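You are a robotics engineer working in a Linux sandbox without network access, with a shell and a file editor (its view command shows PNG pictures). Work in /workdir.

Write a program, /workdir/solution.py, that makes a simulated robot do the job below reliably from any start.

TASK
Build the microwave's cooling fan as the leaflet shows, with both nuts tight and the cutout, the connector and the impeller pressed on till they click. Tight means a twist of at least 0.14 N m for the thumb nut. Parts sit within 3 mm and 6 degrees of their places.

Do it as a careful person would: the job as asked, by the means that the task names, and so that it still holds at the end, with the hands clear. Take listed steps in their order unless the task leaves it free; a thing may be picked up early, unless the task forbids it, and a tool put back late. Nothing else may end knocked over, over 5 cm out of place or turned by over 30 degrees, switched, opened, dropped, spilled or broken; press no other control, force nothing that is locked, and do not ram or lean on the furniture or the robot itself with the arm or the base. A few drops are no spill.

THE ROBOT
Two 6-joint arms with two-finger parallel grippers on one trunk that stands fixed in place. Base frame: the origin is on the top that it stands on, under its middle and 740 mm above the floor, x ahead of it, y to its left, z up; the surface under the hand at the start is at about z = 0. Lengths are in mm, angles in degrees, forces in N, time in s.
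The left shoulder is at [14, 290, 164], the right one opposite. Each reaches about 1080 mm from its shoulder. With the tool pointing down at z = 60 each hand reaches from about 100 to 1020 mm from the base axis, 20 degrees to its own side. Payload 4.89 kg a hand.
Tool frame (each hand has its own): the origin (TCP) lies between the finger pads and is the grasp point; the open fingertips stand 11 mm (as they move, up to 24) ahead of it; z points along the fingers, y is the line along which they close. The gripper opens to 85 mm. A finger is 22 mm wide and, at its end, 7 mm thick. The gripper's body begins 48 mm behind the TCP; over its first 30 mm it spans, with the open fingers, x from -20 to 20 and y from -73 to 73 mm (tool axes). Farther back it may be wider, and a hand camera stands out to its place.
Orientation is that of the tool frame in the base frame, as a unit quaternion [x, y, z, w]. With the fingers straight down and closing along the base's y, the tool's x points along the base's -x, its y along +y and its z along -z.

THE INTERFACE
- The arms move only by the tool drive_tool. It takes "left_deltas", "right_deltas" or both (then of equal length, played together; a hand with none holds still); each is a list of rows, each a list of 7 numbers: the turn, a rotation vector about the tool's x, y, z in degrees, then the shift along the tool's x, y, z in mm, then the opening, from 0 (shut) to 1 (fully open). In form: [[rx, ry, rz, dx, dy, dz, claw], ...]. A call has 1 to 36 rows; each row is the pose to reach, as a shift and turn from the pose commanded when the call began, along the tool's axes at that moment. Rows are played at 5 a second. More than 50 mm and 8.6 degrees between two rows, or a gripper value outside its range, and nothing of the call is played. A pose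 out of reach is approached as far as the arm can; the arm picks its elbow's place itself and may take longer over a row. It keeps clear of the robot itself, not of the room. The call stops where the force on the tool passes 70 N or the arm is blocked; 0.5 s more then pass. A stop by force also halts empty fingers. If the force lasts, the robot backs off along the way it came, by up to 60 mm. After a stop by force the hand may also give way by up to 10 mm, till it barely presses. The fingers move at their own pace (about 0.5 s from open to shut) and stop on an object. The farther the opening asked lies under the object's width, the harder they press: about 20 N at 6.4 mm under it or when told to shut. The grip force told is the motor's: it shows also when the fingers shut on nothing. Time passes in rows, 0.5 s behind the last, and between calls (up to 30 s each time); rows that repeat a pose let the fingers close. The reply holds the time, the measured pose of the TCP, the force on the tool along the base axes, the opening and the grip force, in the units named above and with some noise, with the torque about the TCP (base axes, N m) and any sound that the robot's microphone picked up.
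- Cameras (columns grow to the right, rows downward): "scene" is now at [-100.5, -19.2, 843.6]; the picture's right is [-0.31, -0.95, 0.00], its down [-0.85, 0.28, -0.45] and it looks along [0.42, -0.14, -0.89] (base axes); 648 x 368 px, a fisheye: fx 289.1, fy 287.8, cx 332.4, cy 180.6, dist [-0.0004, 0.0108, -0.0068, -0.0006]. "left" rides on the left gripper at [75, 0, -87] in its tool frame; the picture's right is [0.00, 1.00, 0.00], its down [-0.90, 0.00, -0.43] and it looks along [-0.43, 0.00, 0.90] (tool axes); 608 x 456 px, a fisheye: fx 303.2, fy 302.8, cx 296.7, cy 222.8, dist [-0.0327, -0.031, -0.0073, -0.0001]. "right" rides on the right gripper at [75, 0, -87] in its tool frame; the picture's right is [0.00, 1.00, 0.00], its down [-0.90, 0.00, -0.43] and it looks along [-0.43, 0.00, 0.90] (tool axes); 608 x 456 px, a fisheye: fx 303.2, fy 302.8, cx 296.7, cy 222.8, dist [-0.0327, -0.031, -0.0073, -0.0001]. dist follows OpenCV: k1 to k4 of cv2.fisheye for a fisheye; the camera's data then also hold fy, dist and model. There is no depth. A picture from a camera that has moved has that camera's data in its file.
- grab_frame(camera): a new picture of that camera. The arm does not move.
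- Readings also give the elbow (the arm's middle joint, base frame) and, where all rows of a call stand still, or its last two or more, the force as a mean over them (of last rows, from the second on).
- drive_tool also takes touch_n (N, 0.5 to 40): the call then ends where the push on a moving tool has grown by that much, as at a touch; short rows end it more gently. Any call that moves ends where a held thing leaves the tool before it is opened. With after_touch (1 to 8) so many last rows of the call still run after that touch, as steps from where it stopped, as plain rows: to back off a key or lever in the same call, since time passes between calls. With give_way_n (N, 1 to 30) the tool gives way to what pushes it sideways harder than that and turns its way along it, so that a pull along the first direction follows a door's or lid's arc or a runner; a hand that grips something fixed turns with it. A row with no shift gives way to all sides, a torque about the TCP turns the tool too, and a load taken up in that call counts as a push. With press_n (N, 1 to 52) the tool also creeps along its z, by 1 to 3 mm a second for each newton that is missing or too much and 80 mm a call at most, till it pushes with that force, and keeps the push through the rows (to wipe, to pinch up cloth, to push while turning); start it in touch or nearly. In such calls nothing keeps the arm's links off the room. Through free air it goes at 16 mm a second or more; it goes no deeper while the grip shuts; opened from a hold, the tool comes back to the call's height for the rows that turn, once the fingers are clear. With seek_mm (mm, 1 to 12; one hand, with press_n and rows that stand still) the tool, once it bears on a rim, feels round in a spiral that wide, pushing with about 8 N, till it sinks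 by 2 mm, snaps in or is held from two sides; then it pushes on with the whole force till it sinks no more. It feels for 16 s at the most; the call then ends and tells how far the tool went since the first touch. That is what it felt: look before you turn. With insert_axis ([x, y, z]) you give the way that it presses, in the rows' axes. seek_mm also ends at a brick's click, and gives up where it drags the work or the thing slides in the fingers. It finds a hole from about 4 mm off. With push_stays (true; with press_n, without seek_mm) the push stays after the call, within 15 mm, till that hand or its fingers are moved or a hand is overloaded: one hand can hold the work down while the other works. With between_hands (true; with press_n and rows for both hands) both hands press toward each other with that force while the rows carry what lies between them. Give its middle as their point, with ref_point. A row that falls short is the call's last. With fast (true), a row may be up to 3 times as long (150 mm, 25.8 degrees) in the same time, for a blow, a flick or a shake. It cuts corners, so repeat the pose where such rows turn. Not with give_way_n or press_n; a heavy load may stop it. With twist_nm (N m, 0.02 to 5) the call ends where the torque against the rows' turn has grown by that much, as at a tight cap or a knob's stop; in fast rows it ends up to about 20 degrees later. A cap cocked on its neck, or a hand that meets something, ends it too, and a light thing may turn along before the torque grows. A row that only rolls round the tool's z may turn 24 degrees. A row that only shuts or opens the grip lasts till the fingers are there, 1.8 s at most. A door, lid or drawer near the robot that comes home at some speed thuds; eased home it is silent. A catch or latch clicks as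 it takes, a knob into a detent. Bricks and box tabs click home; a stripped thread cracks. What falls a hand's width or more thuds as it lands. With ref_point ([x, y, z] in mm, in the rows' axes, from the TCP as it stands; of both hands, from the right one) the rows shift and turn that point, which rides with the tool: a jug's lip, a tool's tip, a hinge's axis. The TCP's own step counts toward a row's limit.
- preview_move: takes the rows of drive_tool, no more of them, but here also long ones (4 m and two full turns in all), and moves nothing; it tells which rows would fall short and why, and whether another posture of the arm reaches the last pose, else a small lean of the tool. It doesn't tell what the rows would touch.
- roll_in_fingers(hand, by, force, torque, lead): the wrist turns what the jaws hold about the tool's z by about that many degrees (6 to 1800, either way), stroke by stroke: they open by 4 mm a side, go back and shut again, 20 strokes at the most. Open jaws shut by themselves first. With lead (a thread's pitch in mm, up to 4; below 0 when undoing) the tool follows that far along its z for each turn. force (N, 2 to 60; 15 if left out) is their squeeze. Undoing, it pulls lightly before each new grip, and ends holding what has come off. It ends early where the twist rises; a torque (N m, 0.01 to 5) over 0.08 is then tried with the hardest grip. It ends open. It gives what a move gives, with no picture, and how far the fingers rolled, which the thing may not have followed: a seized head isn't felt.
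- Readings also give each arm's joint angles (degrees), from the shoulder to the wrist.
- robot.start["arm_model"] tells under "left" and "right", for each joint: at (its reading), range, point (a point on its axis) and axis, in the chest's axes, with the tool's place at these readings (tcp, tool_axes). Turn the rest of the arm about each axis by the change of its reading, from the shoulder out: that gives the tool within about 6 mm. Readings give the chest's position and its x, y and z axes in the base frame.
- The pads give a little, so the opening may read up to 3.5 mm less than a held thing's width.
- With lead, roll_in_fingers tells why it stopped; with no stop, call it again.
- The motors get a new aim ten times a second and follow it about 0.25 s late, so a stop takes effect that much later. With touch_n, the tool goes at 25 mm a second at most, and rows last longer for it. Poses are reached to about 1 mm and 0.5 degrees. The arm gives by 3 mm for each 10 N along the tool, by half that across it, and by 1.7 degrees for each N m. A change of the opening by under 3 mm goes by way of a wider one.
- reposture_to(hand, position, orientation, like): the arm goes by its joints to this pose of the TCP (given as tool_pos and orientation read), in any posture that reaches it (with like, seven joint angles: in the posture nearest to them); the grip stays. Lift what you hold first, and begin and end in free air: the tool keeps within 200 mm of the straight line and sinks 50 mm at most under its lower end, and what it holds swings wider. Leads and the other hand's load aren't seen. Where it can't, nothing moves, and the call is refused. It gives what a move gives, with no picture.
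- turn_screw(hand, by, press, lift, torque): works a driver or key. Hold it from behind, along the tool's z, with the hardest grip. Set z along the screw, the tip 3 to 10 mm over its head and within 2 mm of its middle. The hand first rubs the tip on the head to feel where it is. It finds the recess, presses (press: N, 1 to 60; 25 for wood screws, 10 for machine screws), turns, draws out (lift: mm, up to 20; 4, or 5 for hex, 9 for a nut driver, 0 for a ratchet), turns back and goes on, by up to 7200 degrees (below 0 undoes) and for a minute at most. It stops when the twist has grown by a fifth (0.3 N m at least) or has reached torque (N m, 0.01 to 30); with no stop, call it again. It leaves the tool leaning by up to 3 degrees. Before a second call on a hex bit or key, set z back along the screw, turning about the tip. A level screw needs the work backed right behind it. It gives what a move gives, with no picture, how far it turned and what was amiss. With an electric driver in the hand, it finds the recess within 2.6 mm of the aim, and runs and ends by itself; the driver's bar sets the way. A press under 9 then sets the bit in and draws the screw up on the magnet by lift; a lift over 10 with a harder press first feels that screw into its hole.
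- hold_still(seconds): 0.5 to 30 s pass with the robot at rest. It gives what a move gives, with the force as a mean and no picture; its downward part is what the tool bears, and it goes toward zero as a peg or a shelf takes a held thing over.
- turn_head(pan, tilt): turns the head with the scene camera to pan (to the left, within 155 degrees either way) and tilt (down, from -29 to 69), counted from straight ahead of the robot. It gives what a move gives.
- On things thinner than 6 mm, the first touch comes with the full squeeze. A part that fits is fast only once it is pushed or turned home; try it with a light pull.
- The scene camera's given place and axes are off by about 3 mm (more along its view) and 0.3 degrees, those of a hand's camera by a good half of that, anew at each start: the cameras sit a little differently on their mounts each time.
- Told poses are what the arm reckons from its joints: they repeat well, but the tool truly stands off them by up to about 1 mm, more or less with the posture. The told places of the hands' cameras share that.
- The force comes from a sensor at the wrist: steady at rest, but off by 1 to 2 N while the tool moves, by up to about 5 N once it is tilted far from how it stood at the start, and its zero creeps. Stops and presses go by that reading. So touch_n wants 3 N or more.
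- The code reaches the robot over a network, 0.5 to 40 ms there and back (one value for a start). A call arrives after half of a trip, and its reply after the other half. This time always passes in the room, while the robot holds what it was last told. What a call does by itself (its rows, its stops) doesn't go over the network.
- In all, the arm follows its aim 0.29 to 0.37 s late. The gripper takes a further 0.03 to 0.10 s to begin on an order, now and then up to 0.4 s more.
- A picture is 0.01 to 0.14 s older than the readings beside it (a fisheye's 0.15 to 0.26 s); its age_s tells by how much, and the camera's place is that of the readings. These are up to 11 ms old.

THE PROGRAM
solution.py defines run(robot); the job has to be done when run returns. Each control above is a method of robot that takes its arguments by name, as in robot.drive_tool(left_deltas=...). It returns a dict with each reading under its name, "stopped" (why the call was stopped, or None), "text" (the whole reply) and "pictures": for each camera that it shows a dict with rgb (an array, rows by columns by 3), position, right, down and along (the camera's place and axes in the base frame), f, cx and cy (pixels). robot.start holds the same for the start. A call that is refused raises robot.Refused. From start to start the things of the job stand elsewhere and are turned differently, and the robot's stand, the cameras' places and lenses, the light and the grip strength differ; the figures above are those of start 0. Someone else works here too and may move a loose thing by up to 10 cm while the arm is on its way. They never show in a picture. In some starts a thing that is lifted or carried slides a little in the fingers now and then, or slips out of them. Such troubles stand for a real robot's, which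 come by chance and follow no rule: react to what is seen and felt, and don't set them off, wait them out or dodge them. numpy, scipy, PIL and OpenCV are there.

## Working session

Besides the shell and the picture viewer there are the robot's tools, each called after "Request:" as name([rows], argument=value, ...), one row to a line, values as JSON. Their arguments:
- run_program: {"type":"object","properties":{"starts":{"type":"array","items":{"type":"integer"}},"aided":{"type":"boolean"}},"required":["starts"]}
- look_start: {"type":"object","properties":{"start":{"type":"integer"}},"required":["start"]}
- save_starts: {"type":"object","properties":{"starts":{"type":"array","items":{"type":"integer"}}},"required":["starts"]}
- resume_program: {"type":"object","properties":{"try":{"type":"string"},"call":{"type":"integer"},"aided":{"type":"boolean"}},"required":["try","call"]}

Start 0 reads:
time: 0.0
left_tool_pos: [551.4, 101.8, 307.5]
left_orientation: [0.0, 1.0, 0.0, 0.0]
left_wrist_force: [0.0, 0.0, 0.0]
left_ft_torque: [0.0, 0.0, 0.0]
left_opening: 85.1
left_grasp_force: 0.1
left_joint angles: [19.7, 10.7, 0.0, 84.0, 94.6, 90.0, 19.6]
left_elbow: [132.1, 387.1, 582.0]
right_tool_pos: [481.3, -288.5, 374.1]
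right_orientation: [0.0, 1.0, 0.0, 0.0]
right_wrist_force: [0.0, 0.0, 0.0]
right_ft_torque: [0.0, 0.0, 0.0]
right_opening: 85.1
right_grasp_force: 0.1
right_joint angles: [-0.3, -9.5, 0.0, 94.7, 85.2, 90.0, -0.3]
right_elbow: [-10.0, -413.0, 582.9]
chest position: [-0.2, -0.0, 164.1]
chest axes: [[1.0, 0.0, 0.0], [0.0, 1.0, 0.0], [0.0, 0.0, 1.0]]
head pan, tilt: [-17.9, 63.5]
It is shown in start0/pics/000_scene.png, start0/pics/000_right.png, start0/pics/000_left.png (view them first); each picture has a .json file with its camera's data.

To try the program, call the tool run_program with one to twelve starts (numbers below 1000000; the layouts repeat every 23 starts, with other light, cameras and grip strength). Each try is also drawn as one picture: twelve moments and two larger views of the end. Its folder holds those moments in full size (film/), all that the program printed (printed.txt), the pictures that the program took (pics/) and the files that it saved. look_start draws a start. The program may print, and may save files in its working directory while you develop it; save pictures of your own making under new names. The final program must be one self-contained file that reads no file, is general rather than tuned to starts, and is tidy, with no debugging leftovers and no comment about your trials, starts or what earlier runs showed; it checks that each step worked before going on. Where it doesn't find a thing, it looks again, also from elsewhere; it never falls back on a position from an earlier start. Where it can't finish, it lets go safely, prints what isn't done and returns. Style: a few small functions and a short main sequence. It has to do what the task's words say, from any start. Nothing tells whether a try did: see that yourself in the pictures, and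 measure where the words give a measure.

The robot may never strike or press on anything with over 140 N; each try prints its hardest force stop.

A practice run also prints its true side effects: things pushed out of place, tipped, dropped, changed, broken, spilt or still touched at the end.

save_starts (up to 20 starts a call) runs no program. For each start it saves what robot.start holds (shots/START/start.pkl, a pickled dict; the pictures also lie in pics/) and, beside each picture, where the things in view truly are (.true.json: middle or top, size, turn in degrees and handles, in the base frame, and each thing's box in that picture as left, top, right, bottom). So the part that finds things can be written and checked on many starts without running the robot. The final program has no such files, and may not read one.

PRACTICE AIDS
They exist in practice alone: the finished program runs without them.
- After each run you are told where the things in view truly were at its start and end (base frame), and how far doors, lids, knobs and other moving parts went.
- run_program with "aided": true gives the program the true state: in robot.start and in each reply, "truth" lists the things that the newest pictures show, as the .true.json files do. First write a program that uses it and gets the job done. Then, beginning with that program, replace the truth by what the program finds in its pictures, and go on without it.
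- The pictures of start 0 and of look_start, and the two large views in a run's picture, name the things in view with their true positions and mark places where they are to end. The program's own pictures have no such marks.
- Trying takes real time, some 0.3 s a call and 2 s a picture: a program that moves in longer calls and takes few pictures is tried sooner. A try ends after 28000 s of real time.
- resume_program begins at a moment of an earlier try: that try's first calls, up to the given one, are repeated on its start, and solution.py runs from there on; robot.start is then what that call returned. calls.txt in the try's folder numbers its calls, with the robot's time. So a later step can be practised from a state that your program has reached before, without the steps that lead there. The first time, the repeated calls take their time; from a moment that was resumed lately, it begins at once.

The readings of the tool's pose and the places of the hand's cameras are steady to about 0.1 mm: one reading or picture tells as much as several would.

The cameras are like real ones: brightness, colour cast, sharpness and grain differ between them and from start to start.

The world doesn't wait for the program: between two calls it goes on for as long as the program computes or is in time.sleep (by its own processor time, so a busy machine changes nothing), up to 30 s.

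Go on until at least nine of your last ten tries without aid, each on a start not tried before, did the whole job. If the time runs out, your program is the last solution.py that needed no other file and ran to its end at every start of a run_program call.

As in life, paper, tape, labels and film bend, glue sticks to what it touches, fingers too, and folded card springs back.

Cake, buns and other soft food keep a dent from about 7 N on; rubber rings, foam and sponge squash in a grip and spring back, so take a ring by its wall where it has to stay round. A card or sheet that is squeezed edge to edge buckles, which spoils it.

```bash
cd /workdir; ls -laR . | head -50; for f in start0/pics/*.json; do echo $f; cat $f; echo; done; nproc; free -g; python3 -V; pip list 2>/dev/null
```

```text
.:
total 16
drwxr-xr-x  4 agent agent 4096 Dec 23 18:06 .
drwxr-xr-x 22 root  root  4096 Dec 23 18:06 ..
drwxr-xr-x  2 agent agent 4096 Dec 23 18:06 pics
drwxr-xr-x  3 agent agent 4096 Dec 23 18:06 start0

./pics:
total 8
drwxr-xr-x 2 agent agent 4096 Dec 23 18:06 .
drwxr-xr-x 4 agent agent 4096 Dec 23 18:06 ..

./start0:
total 12
drwxr-xr-x 3 agent agent 4096 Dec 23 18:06 .
drwxr-xr-x 4 agent agent 4096 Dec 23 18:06 ..
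drwxr-xr-x 2 agent agent 4096 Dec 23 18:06 pics

./start0/pics:
total 1076
drwxr-xr-x 2 agent agent   4096 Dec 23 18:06 .
drwxr-xr-x 3 agent agent   4096 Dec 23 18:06 ..
-rw-r--r-- 1 agent agent    269 Jan  1  1970 000_left.json
-rw-r--r-- 1 agent agent 358495 Jan  1  1970 000_left.png
-rw-r--r-- 1 agent agent    269 Jan  1  1970 000_right.json
-rw-r--r-- 1 agent agent 375024 Jan  1  1970 000_right.png
-rw-r--r-- 1 agent agent    275 Jan  1  1970 000_scene.json
-rw-r--r-- 1 agent agent 341110 Jan  1  1970 000_scene.png
start0/pics/000_left.json
{"position": [476.7, 101.8, 394.4], "right": [0.0006, 1.0, -0.0], "down": [0.9024, -0.0006, 0.4309], "along": [0.4309, -0.0003, -0.9024], "f": 303.2, "cx": 296.7, "cy": 222.8, "fy": 302.8, "dist": [-0.0327, -0.031, -0.0073, -0.0001], "model": "fisheye", "age_s": 0.216}
start0/pics/000_right.json
{"position": [406.3, -289.0, 461.7], "right": [-0.0005, 1.0, 0.0005], "down": [0.902, 0.0003, 0.4317], "along": [0.4316, 0.0007, -0.902], "f": 303.2, "cx": 296.7, "cy": 222.8, "fy": 302.8, "dist": [-0.0327, -0.031, -0.0073, -0.0001], "model": "fisheye", "age_s": 0.181}
start0/pics/000_scene.json
{"position": [-100.5, -19.2, 843.6], "right": [-0.3077, -0.9515, 0.0], "down": [-0.8515, 0.2754, -0.4463], "along": [0.4246, -0.1373, -0.8949], "f": 289.1, "cx": 332.4, "cy": 180.6, "fy": 287.8, "dist": [-0.0004, 0.0108, -0.0068, -0.0006], "model": "fisheye", "age_s": 0.219}
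2
               total        used        free      shared  buff/cache   available
Mem:               3           0           3           0           0           3
Swap:              0           0           0
Python 3.13.15
```

View /workdir/start0/pics/000_scene.png

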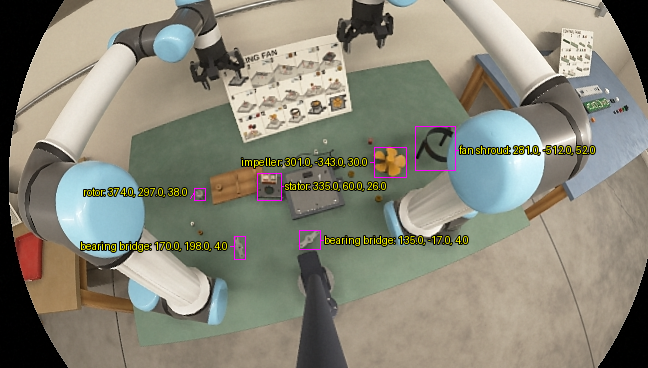

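View /workdir/start0/pics/000_left.png

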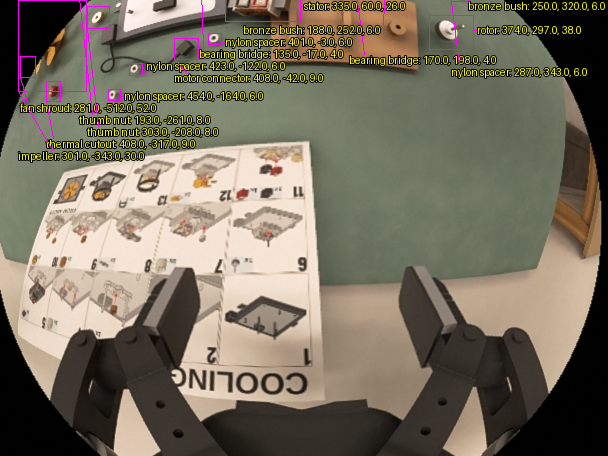

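View /workdir/start0/pics/000_right.png

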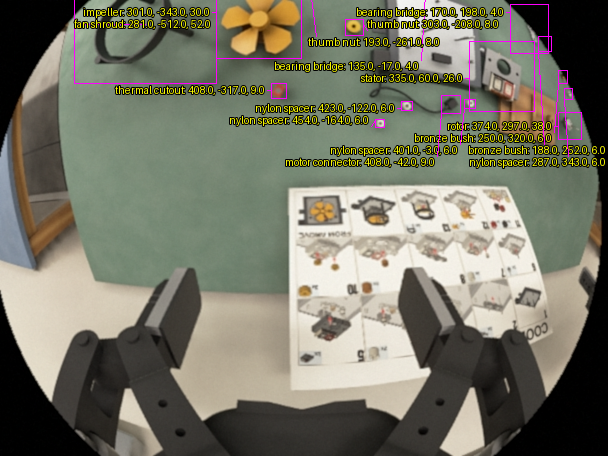

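Request:
save_starts(starts=[0,1,2,3,4,5,6,7,8,9,10,11])

```text
shots/0: start.pkl, pics/000_scene.true.json, pics/000_right.true.json, pics/000_left.true.json
shots/1: start.pkl, pics/000_scene.true.json, pics/000_right.true.json, pics/000_left.true.json
shots/2: start.pkl, pics/000_scene.true.json, pics/000_right.true.json, pics/000_left.true.json
shots/3: start.pkl, pics/000_scene.true.json, pics/000_right.true.json, pics/000_left.true.json
shots/4: start.pkl, pics/000_scene.true.json, pics/000_right.true.json, pics/000_left.true.json
shots/5: start.pkl, pics/000_scene.true.json, pics/000_right.true.json, pics/000_left.true.json
shots/6: start.pkl, pics/000_scene.true.json, pics/000_right.true.json, pics/000_left.true.json
shots/7: start.pkl, pics/000_scene.true.json, pics/000_right.true.json, pics/000_left.true.json
shots/8: start.pkl, pics/000_scene.true.json, pics/000_right.true.json, pics/000_left.true.json
shots/9: start.pkl, pics/000_scene.true.json, pics/000_right.true.json, pics/000_left.true.json
shots/10: start.pkl, pics/000_scene.true.json, pics/000_right.true.json, pics/000_left.true.json
shots/11: start.pkl, pics/000_scene.true.json, pics/000_right.true.json, pics/000_left.true.json
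```

```bash
cd /workdir; ls -R shots | head -40; for f in shots/0/pics/*.true.json shots/0/*.true.json; do echo $f; cat $f; echo; done; python3 -c "
import numpy, scipy, cv2, PIL; print(numpy.__version__, scipy.__version__, cv2.__version__, PIL.__version__)"; python3 -c "import matplotlib" ; python3 -c "import torch"; python3 -c "import sklearn"; which gcc g++ cc
```

```text
shots:
0
1
10
11
2
3
4
5
6
7
8
9

shots/0:
pics
start.pkl

shots/0/pics:
000_left.json
000_left.png
000_left.true.json
000_right.json
000_right.png
000_right.true.json
000_scene.json
000_scene.png
000_scene.true.json

shots/1:
pics
start.pkl

shots/1/pics:
000_left.json
000_left.png
000_left.true.json
000_right.json
000_right.png
000_right.true.json
shots/0/pics/000_left.true.json
{"time_s": 0.0, "things": [{"name": "stator", "centre": [335.0, 60.0, 26.0], "size": [76.0, 79.0, 37.0], "yaw": -101.0, "tilt": 18, "foot_top_z": [-4.0, 55.0], "box": [225, -39, 300, 21]}, {"name": "rotor", "centre": [374.0, 297.0, 38.0], "size": [30.0, 30.0, 76.0], "yaw": 46.0, "tilt": 0, "foot_top_z": [0.0, 76.0], "box": [429, 15, 473, 49]}, {"name": "bearing bridge", "centre": [135.0, -17.0, 4.0], "size": [76.0, 25.0, 8.0], "yaw": 115.0, "tilt": 0, "foot_top_z": [0.0, 8.0], "box": [199, -72, 207, -69]}, {"name": "bronze bush", "centre": [250.0, 320.0, 6.0], "size": [14.0, 14.0, 12.0], "yaw": -70.0, "tilt": 0, "foot_top_z": [0.0, 12.0], "box": [433, -35, 453, -20]}, {"name": "bearing bridge", "centre": [170.0, 198.0, 4.0], "size": [76.0, 25.0, 8.0], "yaw": 7.0, "tilt": 0, "foot_top_z": [0.0, 8.0], "box": [349, -79, 379, -60]}, {"name": "bronze bush", "centre": [188.0, 252.0, 6.0], "size": [14.0, 14.0, 12.0], "yaw": -122.0, "tilt": 0, "foot_top_z": [0.0, 12.0], "box": [387, -68, 406, -57]}, {"name": "nylon spacer", "centre":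 [423.0, -122.0, 6.0], "size": [12.0, 12.0, 12.0], "yaw": 108.0, "tilt": 0, "foot_top_z": [0.0, 12.0], "box": [129, 63, 142, 75]}, {"name": "nylon spacer", "centre": [454.0, -164.0, 6.0], "size": [12.0, 12.0, 12.0], "yaw": -110.0, "tilt": 0, "foot_top_z": [0.0, 12.0], "box": [108, 89, 120, 100]}, {"name": "nylon spacer", "centre": [287.0, 343.0, 6.0], "size": [12.0, 12.0, 12.0], "yaw": 120.0, "tilt": 0, "foot_top_z": [0.0, 12.0], "box": [451, -13, 468, 1]}, {"name": "nylon spacer", "centre": [401.0, -3.0, 6.0], "size": [12.0, 12.0, 12.0], "yaw": 42.0, "tilt": 0, "foot_top_z": [0.0, 12.0], "box": [208, 33, 221, 44]}, {"name": "fan shroud", "centre": [281.0, -512.0, 52.0], "size": [129.0, 134.0, 104.0], "yaw": 162.0, "tilt": 0, "foot_top_z": [0.0, 104.0], "box": [20, 56, 35, 77]}, {"name": "thumb nut", "centre": [193.0, -261.0, 8.0], "size": [21.0, 20.0, 15.0], "yaw": 102.0, "tilt": 0, "foot_top_z": [0.0, 15.0], "box": [79, -25, 105, -2]}, {"name": "thumb nut", "centre": [303.0, -208.0, 8.0], "size": [21.0, 20.0, 15.0], "yaw": -16.0, "tilt": 0, "foot_top_z": [0.0, 15.0], "box": [87, 6, 109, 28]}, {"name": "thermal cutout", "centre": [408.0, -317.0, 9.0], "size": [13.0, 18.0, 18.0], "yaw": -118.0, "tilt": 0, "foot_top_z": [0.0, 18.0], "box": [46, 81, 60, 101]}, {"name": "motor connector", "centre": [408.0, -42.0, 9.0], "size": [13.0, 18.0, 18.0], "yaw": -140.0, "tilt": 0, "foot_top_z": [0.0, 18.0], "box": [174, 38, 198, 59]}, {"name": "impeller", "centre": [301.0, -343.0, 30.0], "size": [106.0, 110.0, 40.0], "yaw": -107.0, "tilt": 0, "foot_top_z": [10.0, 50.0], "box": [18, 0, 86, 91]}]}
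shots/0/pics/000_right.true.json
{"time_s": 0.0, "things": [{"name": "stator", "centre": [335.0, 60.0, 26.0], "size": [76.0, 79.0, 37.0], "yaw": -101.0, "tilt": 18, "foot_top_z": [-4.0, 55.0], "box": [469, 41, 534, 111]}, {"name": "rotor", "centre": [374.0, 297.0, 38.0], "size": [30.0, 30.0, 76.0], "yaw": 46.0, "tilt": 0, "foot_top_z": [0.0, 76.0], "box": [558, 112, 581, 139]}, {"name": "bearing bridge", "centre": [135.0, -17.0, 4.0], "size": [76.0, 25.0, 8.0], "yaw": 115.0, "tilt": 0, "foot_top_z": [0.0, 8.0], "box": [425, -42, 477, -7]}, {"name": "bronze bush", "centre": [250.0, 320.0, 6.0], "size": [14.0, 14.0, 12.0], "yaw": -70.0, "tilt": 0, "foot_top_z": [0.0, 12.0], "box": [558, 70, 567, 83]}, {"name": "bearing bridge", "centre": [170.0, 198.0, 4.0], "size": [76.0, 25.0, 8.0], "yaw": 7.0, "tilt": 0, "foot_top_z": [0.0, 8.0], "box": [510, 4, 548, 53]}, {"name": "bronze bush", "centre": [188.0, 252.0, 6.0], "size": [14.0, 14.0, 12.0], "yaw": -122.0, "tilt": 0, "foot_top_z": [0.0, 12.0], "box": [538, 36, 551, 51]}, {"name": "nylon spacer", "centre": [423.0, -122.0, 6.0], "size": [12.0, 12.0, 12.0], "yaw": 108.0, "tilt": 0, "foot_top_z": [0.0, 12.0], "box": [401, 101, 412, 110]}, {"name": "nylon spacer", "centre": [454.0, -164.0, 6.0], "size": [12.0, 12.0, 12.0], "yaw": -110.0, "tilt": 0, "foot_top_z": [0.0, 12.0], "box": [375, 119, 384, 127]}, {"name": "nylon spacer", "centre": [287.0, 343.0, 6.0], "size": [12.0, 12.0, 12.0], "yaw": 120.0, "tilt": 0, "foot_top_z": [0.0, 12.0], "box": [564, 88, 572, 99]}, {"name": "nylon spacer", "centre": [401.0, -3.0, 6.0], "size": [12.0, 12.0, 12.0], "yaw": 42.0, "tilt": 0, "foot_top_z": [0.0, 12.0], "box": [464, 99, 475, 108]}, {"name": "fan shroud", "centre": [281.0, -512.0, 52.0], "size": [129.0, 134.0, 104.0], "yaw": 162.0, "tilt":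 0, "foot_top_z": [0.0, 104.0], "box": [74, -40, 216, 83]}, {"name": "thumb nut", "centre": [193.0, -261.0, 8.0], "size": [21.0, 20.0, 15.0], "yaw": 102.0, "tilt": 0, "foot_top_z": [0.0, 15.0], "box": [308, -38, 324, -26]}, {"name": "thumb nut", "centre": [303.0, -208.0, 8.0], "size": [21.0, 20.0, 15.0], "yaw": -16.0, "tilt": 0, "foot_top_z": [0.0, 15.0], "box": [345, 19, 363, 35]}, {"name": "thermal cutout", "centre": [408.0, -317.0, 9.0], "size": [13.0, 18.0, 18.0], "yaw": -118.0, "tilt": 0, "foot_top_z": [0.0, 18.0], "box": [271, 83, 286, 98]}, {"name": "motor connector", "centre": [408.0, -42.0, 9.0], "size": [13.0, 18.0, 18.0], "yaw": -140.0, "tilt": 0, "foot_top_z": [0.0, 18.0], "box": [441, 95, 460, 113]}, {"name": "impeller", "centre": [301.0, -343.0, 30.0], "size": [106.0, 110.0, 40.0], "yaw": -107.0, "tilt": 0, "foot_top_z": [10.0, 50.0], "box": [216, -11, 301, 58]}]}
shots/0/pics/000_scene.true.json
{"time_s": 0.0, "things": [{"name": "stator", "centre": [335.0, 60.0, 26.0], "size": [76.0, 79.0, 37.0], "yaw": -101.0, "tilt": 18, "foot_top_z": [-4.0, 55.0], "box": [257, 173, 281, 200]}, {"name": "rotor", "centre": [374.0, 297.0, 38.0], "size": [30.0, 30.0, 76.0], "yaw": 46.0, "tilt": 0, "foot_top_z": [0.0, 76.0], "box": [194, 188, 205, 200]}, {"name": "bearing bridge", "centre": [135.0, -17.0, 4.0], "size": [76.0, 25.0, 8.0], "yaw": 115.0, "tilt": 0, "foot_top_z": [0.0, 8.0], "box": [299, 230, 320, 249]}, {"name": "bronze bush", "centre": [250.0, 320.0, 6.0], "size": [14.0, 14.0, 12.0], "yaw": -70.0, "tilt": 0, "foot_top_z": [0.0, 12.0]}, {"name": "bearing bridge", "centre": [170.0, 198.0, 4.0], "size": [76.0, 25.0, 8.0], "yaw": 7.0, "tilt": 0, "foot_top_z": [0.0, 8.0], "box": [234, 236, 245, 259]}, {"name": "bronze bush", "centre": [188.0, 252.0, 6.0], "size":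 [14.0, 14.0, 12.0], "yaw": -122.0, "tilt": 0, "foot_top_z": [0.0, 12.0]}, {"name": "nylon spacer", "centre": [423.0, -122.0, 6.0], "size": [12.0, 12.0, 12.0], "yaw": 108.0, "tilt": 0, "foot_top_z": [0.0, 12.0]}, {"name": "nylon spacer", "centre": [454.0, -164.0, 6.0], "size": [12.0, 12.0, 12.0], "yaw": -110.0, "tilt": 0, "foot_top_z": [0.0, 12.0]}, {"name": "nylon spacer", "centre": [287.0, 343.0, 6.0], "size": [12.0, 12.0, 12.0], "yaw": 120.0, "tilt": 0, "foot_top_z": [0.0, 12.0]}, {"name": "nylon spacer", "centre": [401.0, -3.0, 6.0], "size": [12.0, 12.0, 12.0], "yaw": 42.0, "tilt": 0, "foot_top_z": [0.0, 12.0]}, {"name": "fan shroud", "centre": [281.0, -512.0, 52.0], "size": [129.0, 134.0, 104.0], "yaw": 162.0, "tilt": 0, "foot_top_z": [0.0, 104.0], "box": [415, 126, 455, 170]}, {"name": "thumb nut", "centre": [193.0, -261.0, 8.0], "size": [21.0, 20.0, 15.0], "yaw": 102.0, "tilt": 0, "foot_top_z": [0.0, 15.0]}, {"name": "thumb nut", "centre": [303.0, -208.0, 8.0], "size": [21.0, 20.0, 15.0], "yaw": -16.0, "tilt": 0, "foot_top_z": [0.0, 15.0]}, {"name": "thermal cutout", "centre": [408.0, -317.0, 9.0], "size": [13.0, 18.0, 18.0], "yaw": -118.0, "tilt": 0, "foot_top_z": [0.0, 18.0]}, {"name": "motor connector", "centre": [408.0, -42.0, 9.0], "size": [13.0, 18.0, 18.0], "yaw": -140.0, "tilt": 0, "foot_top_z": [0.0, 18.0]}, {"name": "impeller", "centre": [301.0, -343.0, 30.0], "size": [106.0, 110.0, 40.0], "yaw": -107.0, "tilt": 0, "foot_top_z": [10.0, 50.0], "box": [374, 147, 406, 177]}]}
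shots/0/*.true.json

2.3.5 1.16.1 4.12.0 12.3.0cat: 'shots/0/*.true.json': No such file or directory
Traceback (most recent call last):
  File "<string>", line 1, in <module>
    import matplotlib
ModuleNotFoundError: No module named 'matplotlib'
Traceback (most recent call last):
  File "<string>", line 1, in <module>
    import torch
ModuleNotFoundError: No module named 'torch'
Traceback (most recent call last):
  File "<string>", line 1, in <module>
    import sklearn
ModuleNotFoundError: No module named 'sklearn'
which: no gcc in (/usr/local/sbin:/usr/local/bin:/usr/sbin:/usr/bin:/sbin:/bin)
which: no g++ in (/usr/local/sbin:/usr/local/bin:/usr/sbin:/usr/bin:/sbin:/bin)
which: no cc in (/usr/local/sbin:/usr/local/bin:/usr/sbin:/usr/bin:/sbin:/bin)
```

Request:
save_starts(starts=[12,13,14,15,16,17,18,19,20,21,22])

```text
shots/12: start.pkl, pics/000_scene.true.json, pics/000_right.true.json, pics/000_left.true.json
shots/13: start.pkl, pics/000_scene.true.json, pics/000_right.true.json, pics/000_left.true.json
shots/14: start.pkl, pics/000_scene.true.json, pics/000_right.true.json, pics/000_left.true.json
shots/15: start.pkl, pics/000_scene.true.json, pics/000_right.true.json, pics/000_left.true.json
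shots/16: start.pkl, pics/000_scene.true.json, pics/000_right.true.json, pics/000_left.true.json
shots/17: start.pkl, pics/000_scene.true.json, pics/000_right.true.json, pics/000_left.true.json
shots/18: start.pkl, pics/000_scene.true.json, pics/000_right.true.json, pics/000_left.true.json
shots/19: start.pkl, pics/000_scene.true.json, pics/000_right.true.json, pics/000_left.true.json
shots/20: start.pkl, pics/000_scene.true.json, pics/000_right.true.json, pics/000_left.true.json
shots/21: start.pkl, pics/000_scene.true.json, pics/000_right.true.json, pics/000_left.true.json
shots/22: start.pkl, pics/000_scene.true.json, pics/000_right.true.json, pics/000_left.true.json
```

```bash
cd /workdir; python3 -c "
import pickle, numpy as np
d=pickle.load(open('shots/0/start.pkl','rb'))
for k,v in d.items():
    if k=='pictures':
        for c,p in v.items():
            print(c,{a:(b if a!='rgb' else b.shape) for a,b in p.items()})
    else: print(repr(k),':',v)
"
mkdir -p v; python3 -c "
from PIL import Image
ims=[Image.open(f'shots/{i}/pics/000_scene.png') for i in range(12)]
W=Image.new('RGB',(648*3,368*4))
for i,m in enumerate(ims): W.paste(m,(648*(i%3),368*(i//3)))
W.save('v/a.png')
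"
```

```text
'stopped' : None
'text' : time: 0.0
left_tool_pos: [551.4, 101.8, 307.5]
left_orientation: [0.0, 1.0, 0.0, 0.0]
left_wrist_force: [0.0, 0.0, 0.0]
left_ft_torque: [0.0, 0.0, 0.0]
left_opening: 85.1
left_grasp_force: 0.1
left_joint angles: [19.7, 10.7, 0.0, 84.0, 94.6, 90.0, 19.6]
left_elbow: [132.1, 387.1, 582.0]
right_tool_pos: [481.3, -288.5, 374.1]
right_orientation: [0.0, 1.0, 0.0, 0.0]
right_wrist_force: [0.0, 0.0, 0.0]
right_ft_torque: [0.0, 0.0, 0.0]
right_opening: 85.1
right_grasp_force: 0.1
right_joint angles: [-0.3, -9.5, 0.0, 94.7, 85.2, 90.0, -0.3]
right_elbow: [-10.0, -413.0, 582.9]
chest position: [-0.2, -0.0, 164.1]
chest axes: [[1.0, 0.0, 0.0], [0.0, 1.0, 0.0], [0.0, 0.0, 1.0]]
head pan, tilt: [-17.9, 63.5]
'time' : 0.0
'left_tool_pos' : [551.4, 101.8, 307.5]
'left_orientation' : [0.0, 1.0, 0.0, 0.0]
'left_wrist_force' : [0.0, 0.0, 0.0]
'left_ft_torque' : [0.0, 0.0, 0.0]
'left_opening' : 85.1
'left_grasp_force' : 0.1
'left_joint angles' : [19.7, 10.7, 0.0, 84.0, 94.6, 90.0, 19.6]
'left_elbow' : [132.1, 387.1, 582.0]
'right_tool_pos' : [481.3, -288.5, 374.1]
'right_orientation' : [0.0, 1.0, 0.0, 0.0]
'right_wrist_force' : [0.0, 0.0, 0.0]
'right_ft_torque' : [0.0, 0.0, 0.0]
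'right_opening' : 85.1
'right_grasp_force' : 0.1
'right_joint angles' : [-0.3, -9.5, 0.0, 94.7, 85.2, 90.0, -0.3]
'right_elbow' : [-10.0, -413.0, 582.9]
'chest position' : [-0.2, -0.0, 164.1]
'chest axes' : [[1.0, 0.0, 0.0], [0.0, 1.0, 0.0], [0.0, 0.0, 1.0]]
'head pan, tilt' : [-17.9, 63.5]
scene {'position': array([-100.5,  -19.2,  843.6]), 'right': array([-0.3077, -0.9515,  0.    ]), 'down': array([-0.8515,  0.2754, -0.4463]), 'along': array([ 0.4246, -0.1373, -0.8949]), 'f': 289.1, 'cx': 332.4, 'cy': 180.6, 'fy': 287.8, 'dist': array([-0.0004,  0.0108, -0.0068, -0.0006]), 'model': 'fisheye', 'age_s': 0.219, 'rgb': (368, 648, 3)}
right {'position': array([ 406.3, -289. ,  461.7]), 'right': array([-5.e-04,  1.e+00,  5.e-04]), 'down': array([9.020e-01, 3.000e-04, 4.317e-01]), 'along': array([ 4.316e-01,  7.000e-04, -9.020e-01]), 'f': 303.2, 'cx': 296.7, 'cy': 222.8, 'fy': 302.8, 'dist': array([-0.0327, -0.031 , -0.0073, -0.0001]), 'model': 'fisheye', 'age_s': 0.181, 'rgb': (456, 608, 3)}
left {'position': array([476.7, 101.8, 394.4]), 'right': array([ 6.e-04,  1.e+00, -0.e+00]), 'down': array([ 9.024e-01, -6.000e-04,  4.309e-01]), 'along': array([ 4.309e-01, -3.000e-04, -9.024e-01]), 'f': 303.2, 'cx': 296.7, 'cy': 222.8, 'fy': 302.8, 'dist': array([-0.0327, -0.031 , -0.0073, -0.0001]), 'model': 'fisheye', 'age_s': 0.216, 'rgb': (456, 608, 3)}
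'arm_model' : {'left': {'at': [19.67, 10.72, 0.0, 83.95, 94.64, 89.99, 19.63], 'range': [[-170.0, 170.0], [-95.0, 112.0], [0.0, 0.0], [2.0, 164.0], [-66.0, 273.0], [-170.0, 170.0], [-175.0, 175.0]], 'point': [[60.0, 420.0, 0.0], [13.5, 290.1, 0.0], [13.5, 290.1, 0.0], [132.1, 386.8, 417.6], [500.0, 255.3, 385.7], [457.2, 135.7, 385.7], [551.3, 102.0, 285.7]], 'axis': [[0.0, 0.0, -1.0], [0.3366, 0.9416, 0.0], [0.0, 0.0, 0.0], [0.3366, 0.9416, 0.0], [-0.3366, -0.9416, 0.0], [0.9416, -0.3366, -0.0004], [0.0005, 0.0, 1.0]], 'slides': [False, False, False, False, False, False, False], 'tcp': [551.3, 102.0, 143.6], 'tool_axes': [[-1.0, 0.0007, 0.0005], [0.0007, 1.0, 0.0], [-0.0005, 0.0, -1.0]]}, 'right': {'at': [-0.32, -9.5, 0.0, 94.69, 85.21, 89.99, -0.34], 'range': [[-170.0, 170.0], [-95.0, 112.0], [0.0, 0.0], [2.0, 164.0], [-66.0, 273.0], [-170.0, 170.0], [-175.0, 175.0]], 'point': [[60.0, -420.0, 0.0], [60.8, -282.0, 0.0], [60.8, -282.0, 0.0], [-10.1, -412.6, 419.2], [380.5, -414.8, 452.1], [381.2, -287.8, 452.1], [481.2, -288.4, 352.2]], 'axis': [[0.0, 0.0, 1.0], [0.0057, 1.0, 0.0], [0.0, 0.0, 0.0], [0.0057, 1.0, 0.0], [-0.0057, -1.0, 0.0], [-1.0, 0.0057, -0.0004], [0.0004, 0.0002, -1.0]], 'slides': [False, False, False, False, False, False, False], 'tcp': [481.3, -288.3, 210.1], 'tool_axes': [[-1.0, -0.0003, -0.0004], [-0.0003, 1.0, 0.0002], [0.0004, 0.0002, -1.0]]}}
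```

View /workdir/v/a.png

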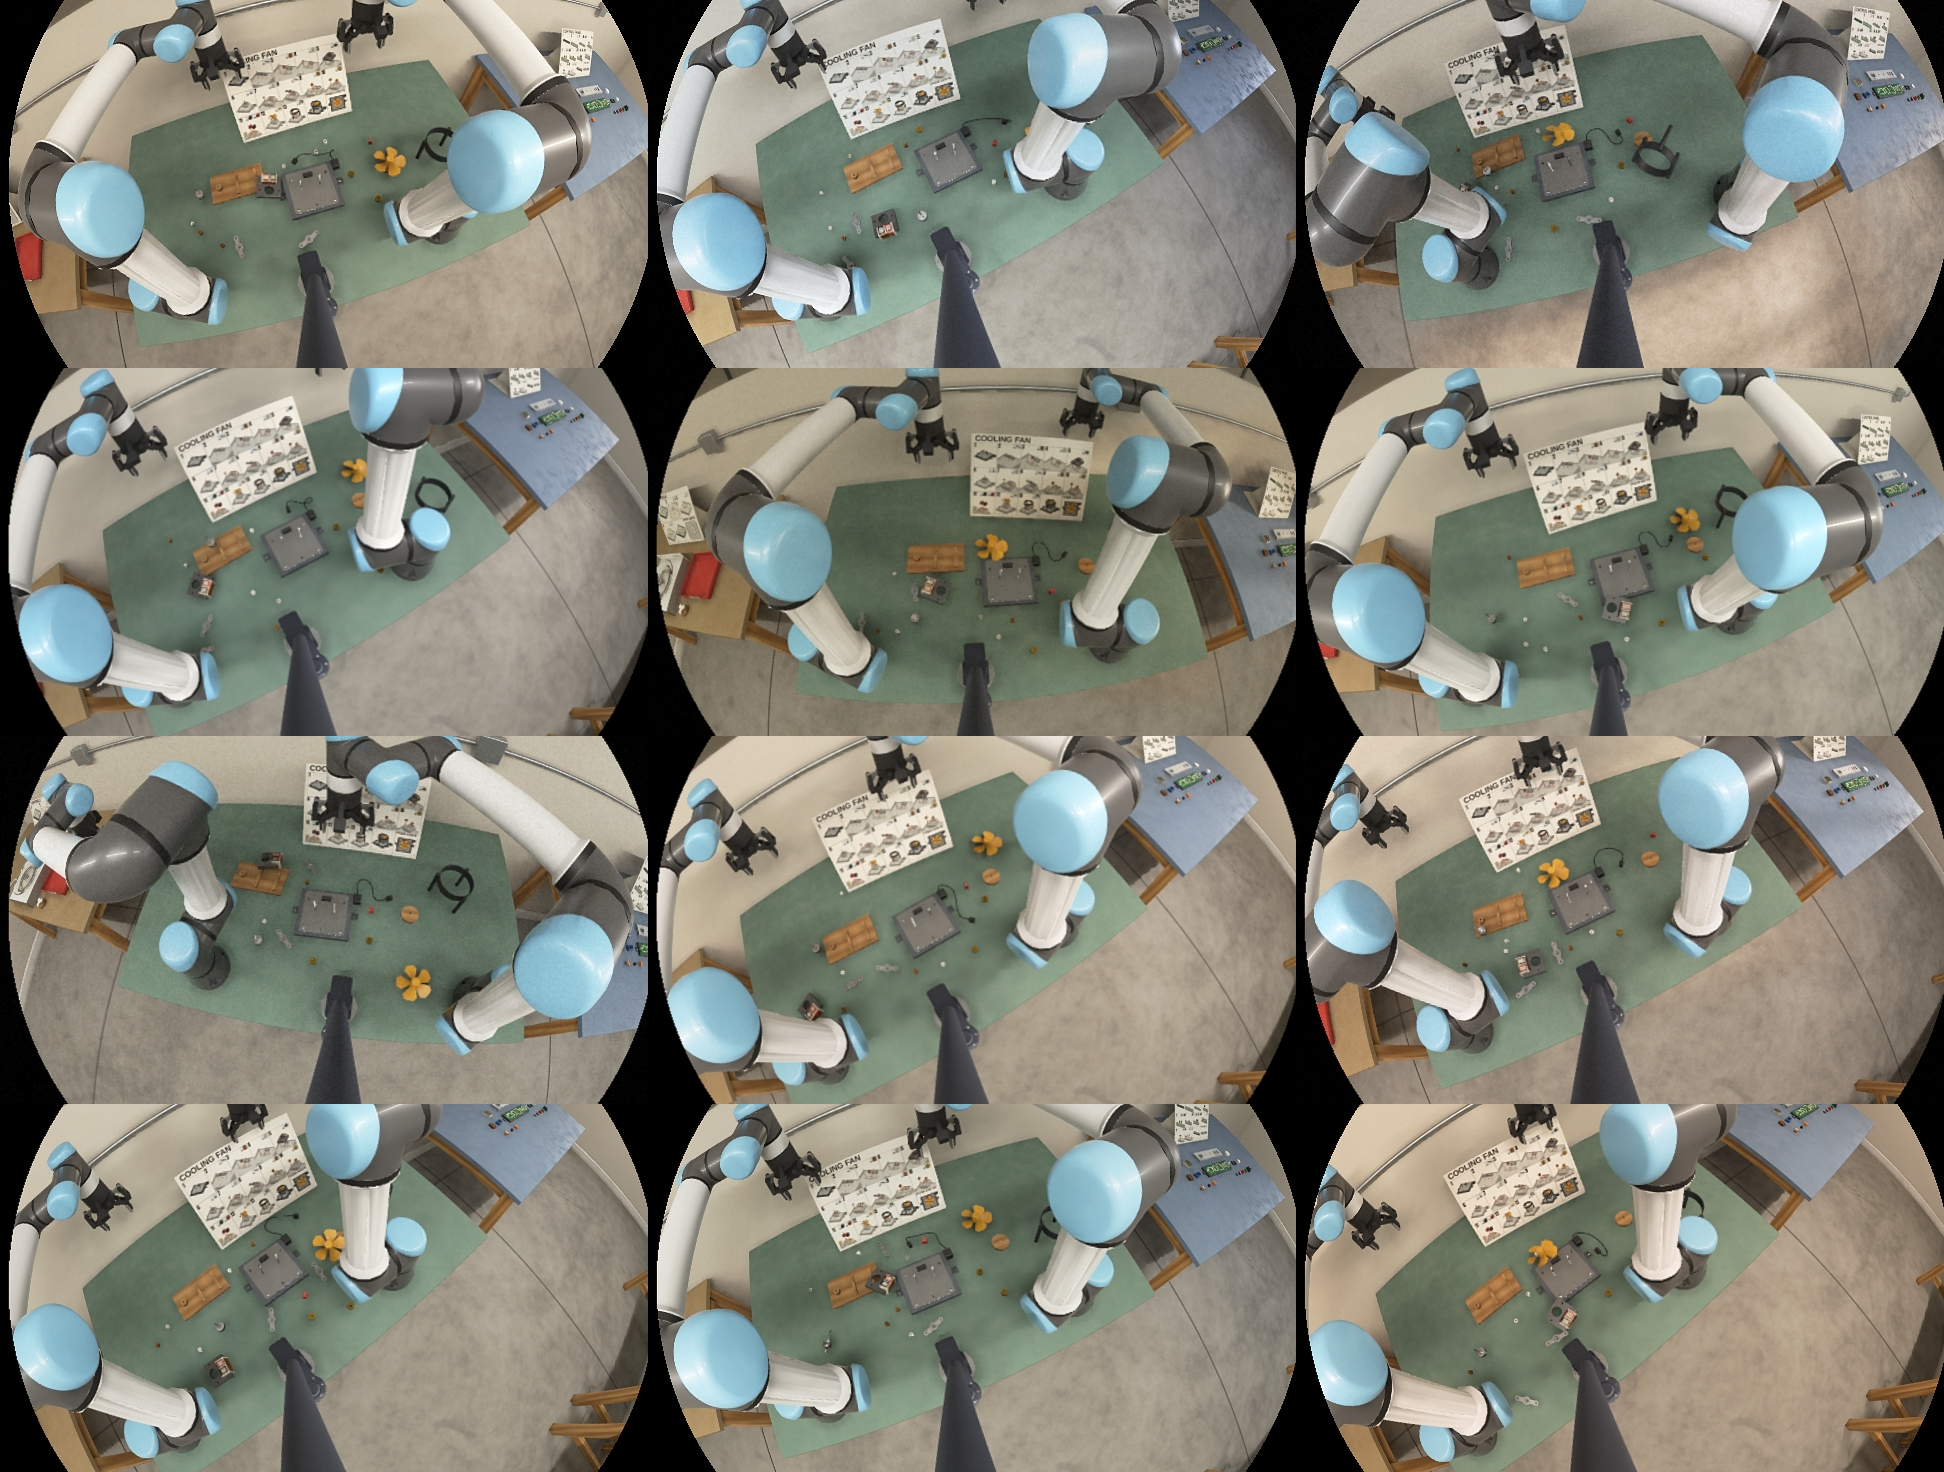

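```bash
cd /workdir; cat > tab.py <<'E'
import json,glob,pickle
allr={}
for s in range(23):
    th={}
    for c in ['scene','left','right']:
        d=json.load(open(f'shots/{s}/pics/000_{c}.true.json'))
        for t in d['things']:
            th[(t['name'],tuple(t['centre']))]=t
    allr[s]=th
names=sorted({k[0] for th in allr.values() for k in th})
for n in names:
    print('==',n)
    for s in range(23):
        print(s,' | '.join(f"{[int(x) for x in t['centre']]} y{t['yaw']:.0f} t{t['tilt']} z{[int(x) for x in t['foot_top_z']]}"+(str(t['size']) if n in('stator','impeller') else '') for k,t in allr[s].items() if k[0]==n))
for s in range(23):
    d=pickle.load(open(f'shots/{s}/start.pkl','rb'))
    print(s,d['left_tool_pos'],d['right_tool_pos'],d['head pan, tilt'],d['chest position'], d['pictures']['left']['f'], d['pictures']['left']['rgb'].shape, d['pictures']['left']['dist'])
E
python3 tab.py
```

```text
== bearing bridge
0 [135, -17, 4] y115 t0 z[0, 8] | [170, 198, 4] y7 t0 z[0, 8]
1 [235, 229, 4] y178 t0 z[0, 8] | [119, 298, 4] y23 t0 z[0, 8]
2 [115, 38, 4] y69 t0 z[0, 8] | [88, 302, 4] y165 t0 z[0, 8]
3 [113, 284, 4] y85 t0 z[0, 8] | [182, 244, 4] y127 t0 z[0, 8]
4 [271, 182, 4] y9 t0 z[0, 8] | [165, 351, 4] y-177 t0 z[0, 8]
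5 [256, 63, 4] y-138 t0 z[0, 8]
6 [467, 154, 4] y-139 t0 z[0, 8] | [190, 195, 4] y45 t0 z[0, 8]
7 [225, 103, 4] y58 t0 z[0, 8] | [239, 223, 4] y95 t0 z[0, 8]
8 [166, 64, 4] y-2 t0 z[0, 8] | [104, 198, 4] y103 t0 z[0, 8]
9 [195, -234, 4] y-5 t0 z[0, 8] | [161, -26, 4] y-32 t0 z[0, 8]
10 [146, 15, 4] y-69 t0 z[0, 8] | [476, 81, 4] y-169 t0 z[0, 8]
11 [42, 211, 4] y40 t0 z[0, 8] | [133, 24, 4] y-97 t0 z[0, 8]
12 [77, -166, 4] y-148 t0 z[0, 8] | [138, 45, 4] y-170 t0 z[0, 8]
13 [423, -144, 4] y84 t0 z[0, 8] | [237, 277, 4] y-142 t0 z[0, 8]
14 [92, 83, 4] y11 t0 z[0, 8] | [105, 253, 4] y152 t0 z[0, 8]
15 [429, -187, 4] y159 t0 z[0, 8] | [197, 229, 4] y-43 t0 z[0, 8]
16 [228, 46, 4] y72 t0 z[0, 8] | [89, 43, 4] y94 t0 z[0, 8]
17 [104, -34, 4] y-113 t0 z[0, 8] | [371, 352, 4] y152 t0 z[0, 8]
18 [147, 285, 4] y-15 t0 z[0, 8] | [288, 284, 4] y-42 t0 z[0, 8]
19 [250, 42, 4] y-53 t0 z[0, 8] | [165, 59, 4] y88 t0 z[0, 8]
20 [299, 40, 4] y95 t0 z[0, 8] | [237, 282, 4] y120 t0 z[0, 8]
21 [410, -51, 4] y140 t0 z[0, 8] | [201, 457, 4] y97 t0 z[0, 8]
22 [507, 130, 4] y-93 t0 z[0, 8] | [429, -116, 4] y-55 t0 z[0, 8]
== bronze bush
0 [250, 320, 6] y-70 t0 z[0, 12] | [188, 252, 6] y-122 t0 z[0, 12]
1 [409, -21, 6] y-177 t0 z[0, 12] | [209, 288, 6] y43 t0 z[0, 12]
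2 [497, 459, 6] y-67 t0 z[0, 12] | [269, 257, 6] y-141 t0 z[0, 12]
3 [534, 268, 6] y-70 t0 z[0, 12]
4 
5 [465, 238, 6] y-155 t0 z[0, 12] | [187, 38, 6] y176 t0 z[0, 12]
6 [269, 410, 6] y-134 t0 z[0, 12] | [401, 155, 6] y128 t0 z[0, 12]
7 [180, 292, 6] y-73 t0 z[0, 12] | [170, 29, 6] y-133 t0 z[0, 12]
8 [266, 368, 6] y21 t0 z[0, 12] | [161, 19, 6] y117 t0 z[0, 12]
9 [418, -124, 6] y-7 t0 z[0, 12] | [329, 339, 6] y-68 t0 z[0, 12]
10 [244, 100, 6] y-71 t0 z[0, 12] | [212, 147, 6] y137 t0 z[0, 12]
11 [222, 319, 6] y-159 t0 z[0, 12]
12 [182, 156, 6] y95 t0 z[0, 12] | [237, -101, 6] y-39 t0 z[0, 12]
13 [231, -103, 6] y-147 t0 z[0, 12] | [311, 253, 6] y-82 t0 z[0, 12]
14 [301, 569, 6] y-152 t0 z[0, 12] | [251, 537, 6] y-173 t0 z[0, 12]
15 [289, 30, 6] y136 t0 z[0, 12] | [151, 164, 6] y-48 t0 z[0, 12]
16 [415, -13, 6] y81 t0 z[0, 12] | [165, 215, 6] y-46 t0 z[0, 12]
17 [515, 169, 6] y148 t0 z[0, 12] | [138, 320, 6] y82 t0 z[0, 12]
18 [481, 181, 6] y136 t0 z[0, 12] | [146, 159, 6] y-126 t0 z[0, 12]
19 [140, -121, 6] y-71 t0 z[0, 12] | [197, 306, 6] y-29 t0 z[0, 12]
20 [473, 105, 6] y-85 t0 z[0, 12] | [133, -11, 6] y-14 t0 z[0, 12]
21 [103, 91, 6] y91 t0 z[0, 12] | [275, 412, 6] y153 t0 z[0, 12]
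22 [238, 200, 6] y-92 t0 z[0, 12] | [164, 237, 6] y150 t0 z[0, 12]
== fan shroud
0 [281, -512, 52] y162 t0 z[0, 104]
1 [254, -596, 52] y173 t0 z[0, 104]
2 [245, -224, 51] y-114 t78 z[-49, 152]
3 [190, -587, 52] y83 t0 z[0, 104]
4 [445, -591, 52] y147 t0 z[0, 104]
5 [416, -567, 52] y94 t0 z[0, 104]
6 [421, -326, 52] y169 t0 z[0, 104]
7 [309, -559, 52] y83 t0 z[0, 104]
8 [230, -515, 52] y43 t0 z[0, 104]
9 [302, -550, 52] y-46 t0 z[0, 104]
10 [280, -482, 52] y54 t0 z[0, 104]
11 [195, -549, 52] y35 t0 z[0, 104]
12 [130, -670, 52] y80 t0 z[0, 104]
13 [340, -701, 52] y31 t0 z[0, 104]
14 [243, -426, 52] y-111 t0 z[0, 104]
15 [161, -673, 52] y-25 t0 z[0, 104]
16 [204, -591, 52] y70 t0 z[0, 104]
17 [207, -588, 52] y154 t0 z[0, 104]
18 [229, -642, 52] y11 t0 z[0, 104]
19 [248, -594, 52] y124 t0 z[0, 104]
20 [322, -556, 52] y92 t0 z[0, 104]
21 [363, -441, 52] y-9 t0 z[0, 104]
22 [134, -595, 52] y84 t0 z[0, 104]
== impeller
0 [301, -343, 30] y-107 t0 z[10, 50][106.0, 110.0, 40.0]
1 [227, -438, 30] y-82 t0 z[10, 50][106.0, 110.0, 40.0]
2 [423, 70, 20] y31 t19 z[-23, 64][106.0, 110.0, 40.0]
3 [441, -449, 20] y10 t0 z[0, 40][106.0, 110.0, 40.0]
4 [409, -72, 21] y133 t8 z[-9, 51][106.0, 110.0, 40.0]
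5 [423, -398, 20] y145 t0 z[0, 40][106.0, 110.0, 40.0]
6 [96, -215, 20] y-53 t0 z[0, 40][106.0, 110.0, 40.0]
7 [449, -405, 20] y102 t0 z[0, 40][106.0, 110.0, 40.0]
8 [421, -26, 20] y95 t1 z[-1, 41][106.0, 110.0, 40.0]
9 [241, -310, 20] y96 t19 z[-20, 61][106.0, 110.0, 40.0]
10 [441, -260, 20] y-110 t0 z[0, 40][106.0, 110.0, 40.0]
11 [391, -99, 21] y158 t17 z[-17, 60][106.0, 110.0, 40.0]
12 [372, -516, 20] y-145 t0 z[0, 40][106.0, 110.0, 40.0]
13 [427, -481, 20] y-97 t0 z[0, 40][106.0, 110.0, 40.0]
14 [172, -44, 20] y-46 t0 z[0, 40][106.0, 110.0, 40.0]
15 [429, -596, 20] y-160 t0 z[0, 40][106.0, 110.0, 40.0]
16 [404, -389, 20] y-19 t0 z[0, 40][106.0, 110.0, 40.0]
17 [326, -419, 30] y-81 t0 z[10, 50][106.0, 110.0, 40.0]
18 [321, -378, 30] y-72 t0 z[10, 50][106.0, 110.0, 40.0]
19 [391, -381, 20] y179 t0 z[0, 40][106.0, 110.0, 40.0]
20 [190, -130, 21] y-22 t17 z[-18, 60][106.0, 110.0, 40.0]
21 [396, -268, 20] y6 t11 z[-13, 53][106.0, 110.0, 40.0]
22 [382, -509, 20] y10 t0 z[0, 40][106.0, 110.0, 40.0]
== leaflet
0 
1 
2 
3 [609, -116, 133] y-90 t0 z[0, 265]
4 [635, -228, 133] y-96 t0 z[0, 265]
5 [630, -121, 133] y-85 t0 z[0, 265]
6 
7 
8 [640, -51, 133] y-89 t0 z[0, 265]
9 [573, -234, 133] y-89 t0 z[0, 265]
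10 
11 [638, -173, 133] y-98 t0 z[0, 265]
12 [585, -112, 133] y-94 t0 z[0, 265]
13 
14 [599, -43, 133] y-85 t0 z[0, 265]
15 
16 
17 [597, -140, 133] y-94 t0 z[0, 265]
18 
19 [632, -165, 133] y-91 t0 z[0, 265]
20 [645, 3, 133] y-92 t0 z[0, 265]
21 
22 
== motor connector
0 [408, -42, 9] y-140 t0 z[0, 18]
1 [329, -354, 9] y144 t0 z[0, 18]
2 [373, -124, 9] y106 t0 z[0, 18]
3 [415, -162, 9] y-102 t0 z[0, 18]
4 [373, -323, 9] y45 t0 z[0, 18]
5 [373, -323, 9] y56 t0 z[0, 18]
6 [373, -123, 9] y27 t0 z[0, 18]
7 [221, -204, 9] y-44 t0 z[0, 18]
8 [351, -248, 9] y-131 t0 z[0, 18]
9 [411, -301, 9] y-42 t0 z[0, 18]
10 [446, -11, 9] y-78 t0 z[0, 18]
11 [282, -248, 9] y93 t0 z[0, 18]
12 [373, -424, 9] y-34 t0 z[0, 18]
13 [384, -372, 9] y177 t0 z[0, 18]
14 [454, 132, 9] y-106 t0 z[0, 18]
15 [463, -136, 9] y165 t0 z[0, 18]
16 [178, -267, 9] y-29 t0 z[0, 18]
17 [439, -92, 9] y104 t0 z[0, 18]
18 [395, -35, 9] y-143 t0 z[0, 18]
19 [457, -179, 9] y170 t0 z[0, 18]
20 [256, -366, 9] y-155 t0 z[0, 18]
21 [384, -171, 9] y-48 t0 z[0, 18]
22 [373, -323, 9] y30 t0 z[0, 18]
== motor lead
0 
1 
2 
3 Traceback (most recent call last):
  File "/workdir/tab.py", line 14, in <module>
    print(s,' | '.join(f"{[int(x) for x in t['centre']]} y{t['yaw']:.0f} t{t['tilt']} z{[int(x) for x in t['foot_top_z']]}"+(str(t['size']) if n in('stator','impeller') else '') for k,t in allr[s].items() if k[0]==n))
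            ~~~~~~~~~~^^^^^^^^^^^^^^^^^^^^^^^^^^^^^^^^^^^^^^^^^^^^^^^^^^^^^^^^^^^^^^^^^^^^^^^^^^^^^^^^^^^^^^^^^^^^^^^^^^^^^^^^^^^^^^^^^^^^^^^^^^^^^^^^^^^^^^^^^^^^^^^^^^^^^^^^^^^^^^^^^^^^^^^^^^^^^^^^^^^^^^^^^^^^^^^^^^
  File "/workdir/tab.py", line 14, in <genexpr>
    print(s,' | '.join(f"{[int(x) for x in t['centre']]} y{t['yaw']:.0f} t{t['tilt']} z{[int(x) for x in t['foot_top_z']]}"+(str(t['size']) if n in('stator','impeller') else '') for k,t in allr[s].items() if k[0]==n))
                                                           ~^^^^^^^
KeyError: 'yaw'
```

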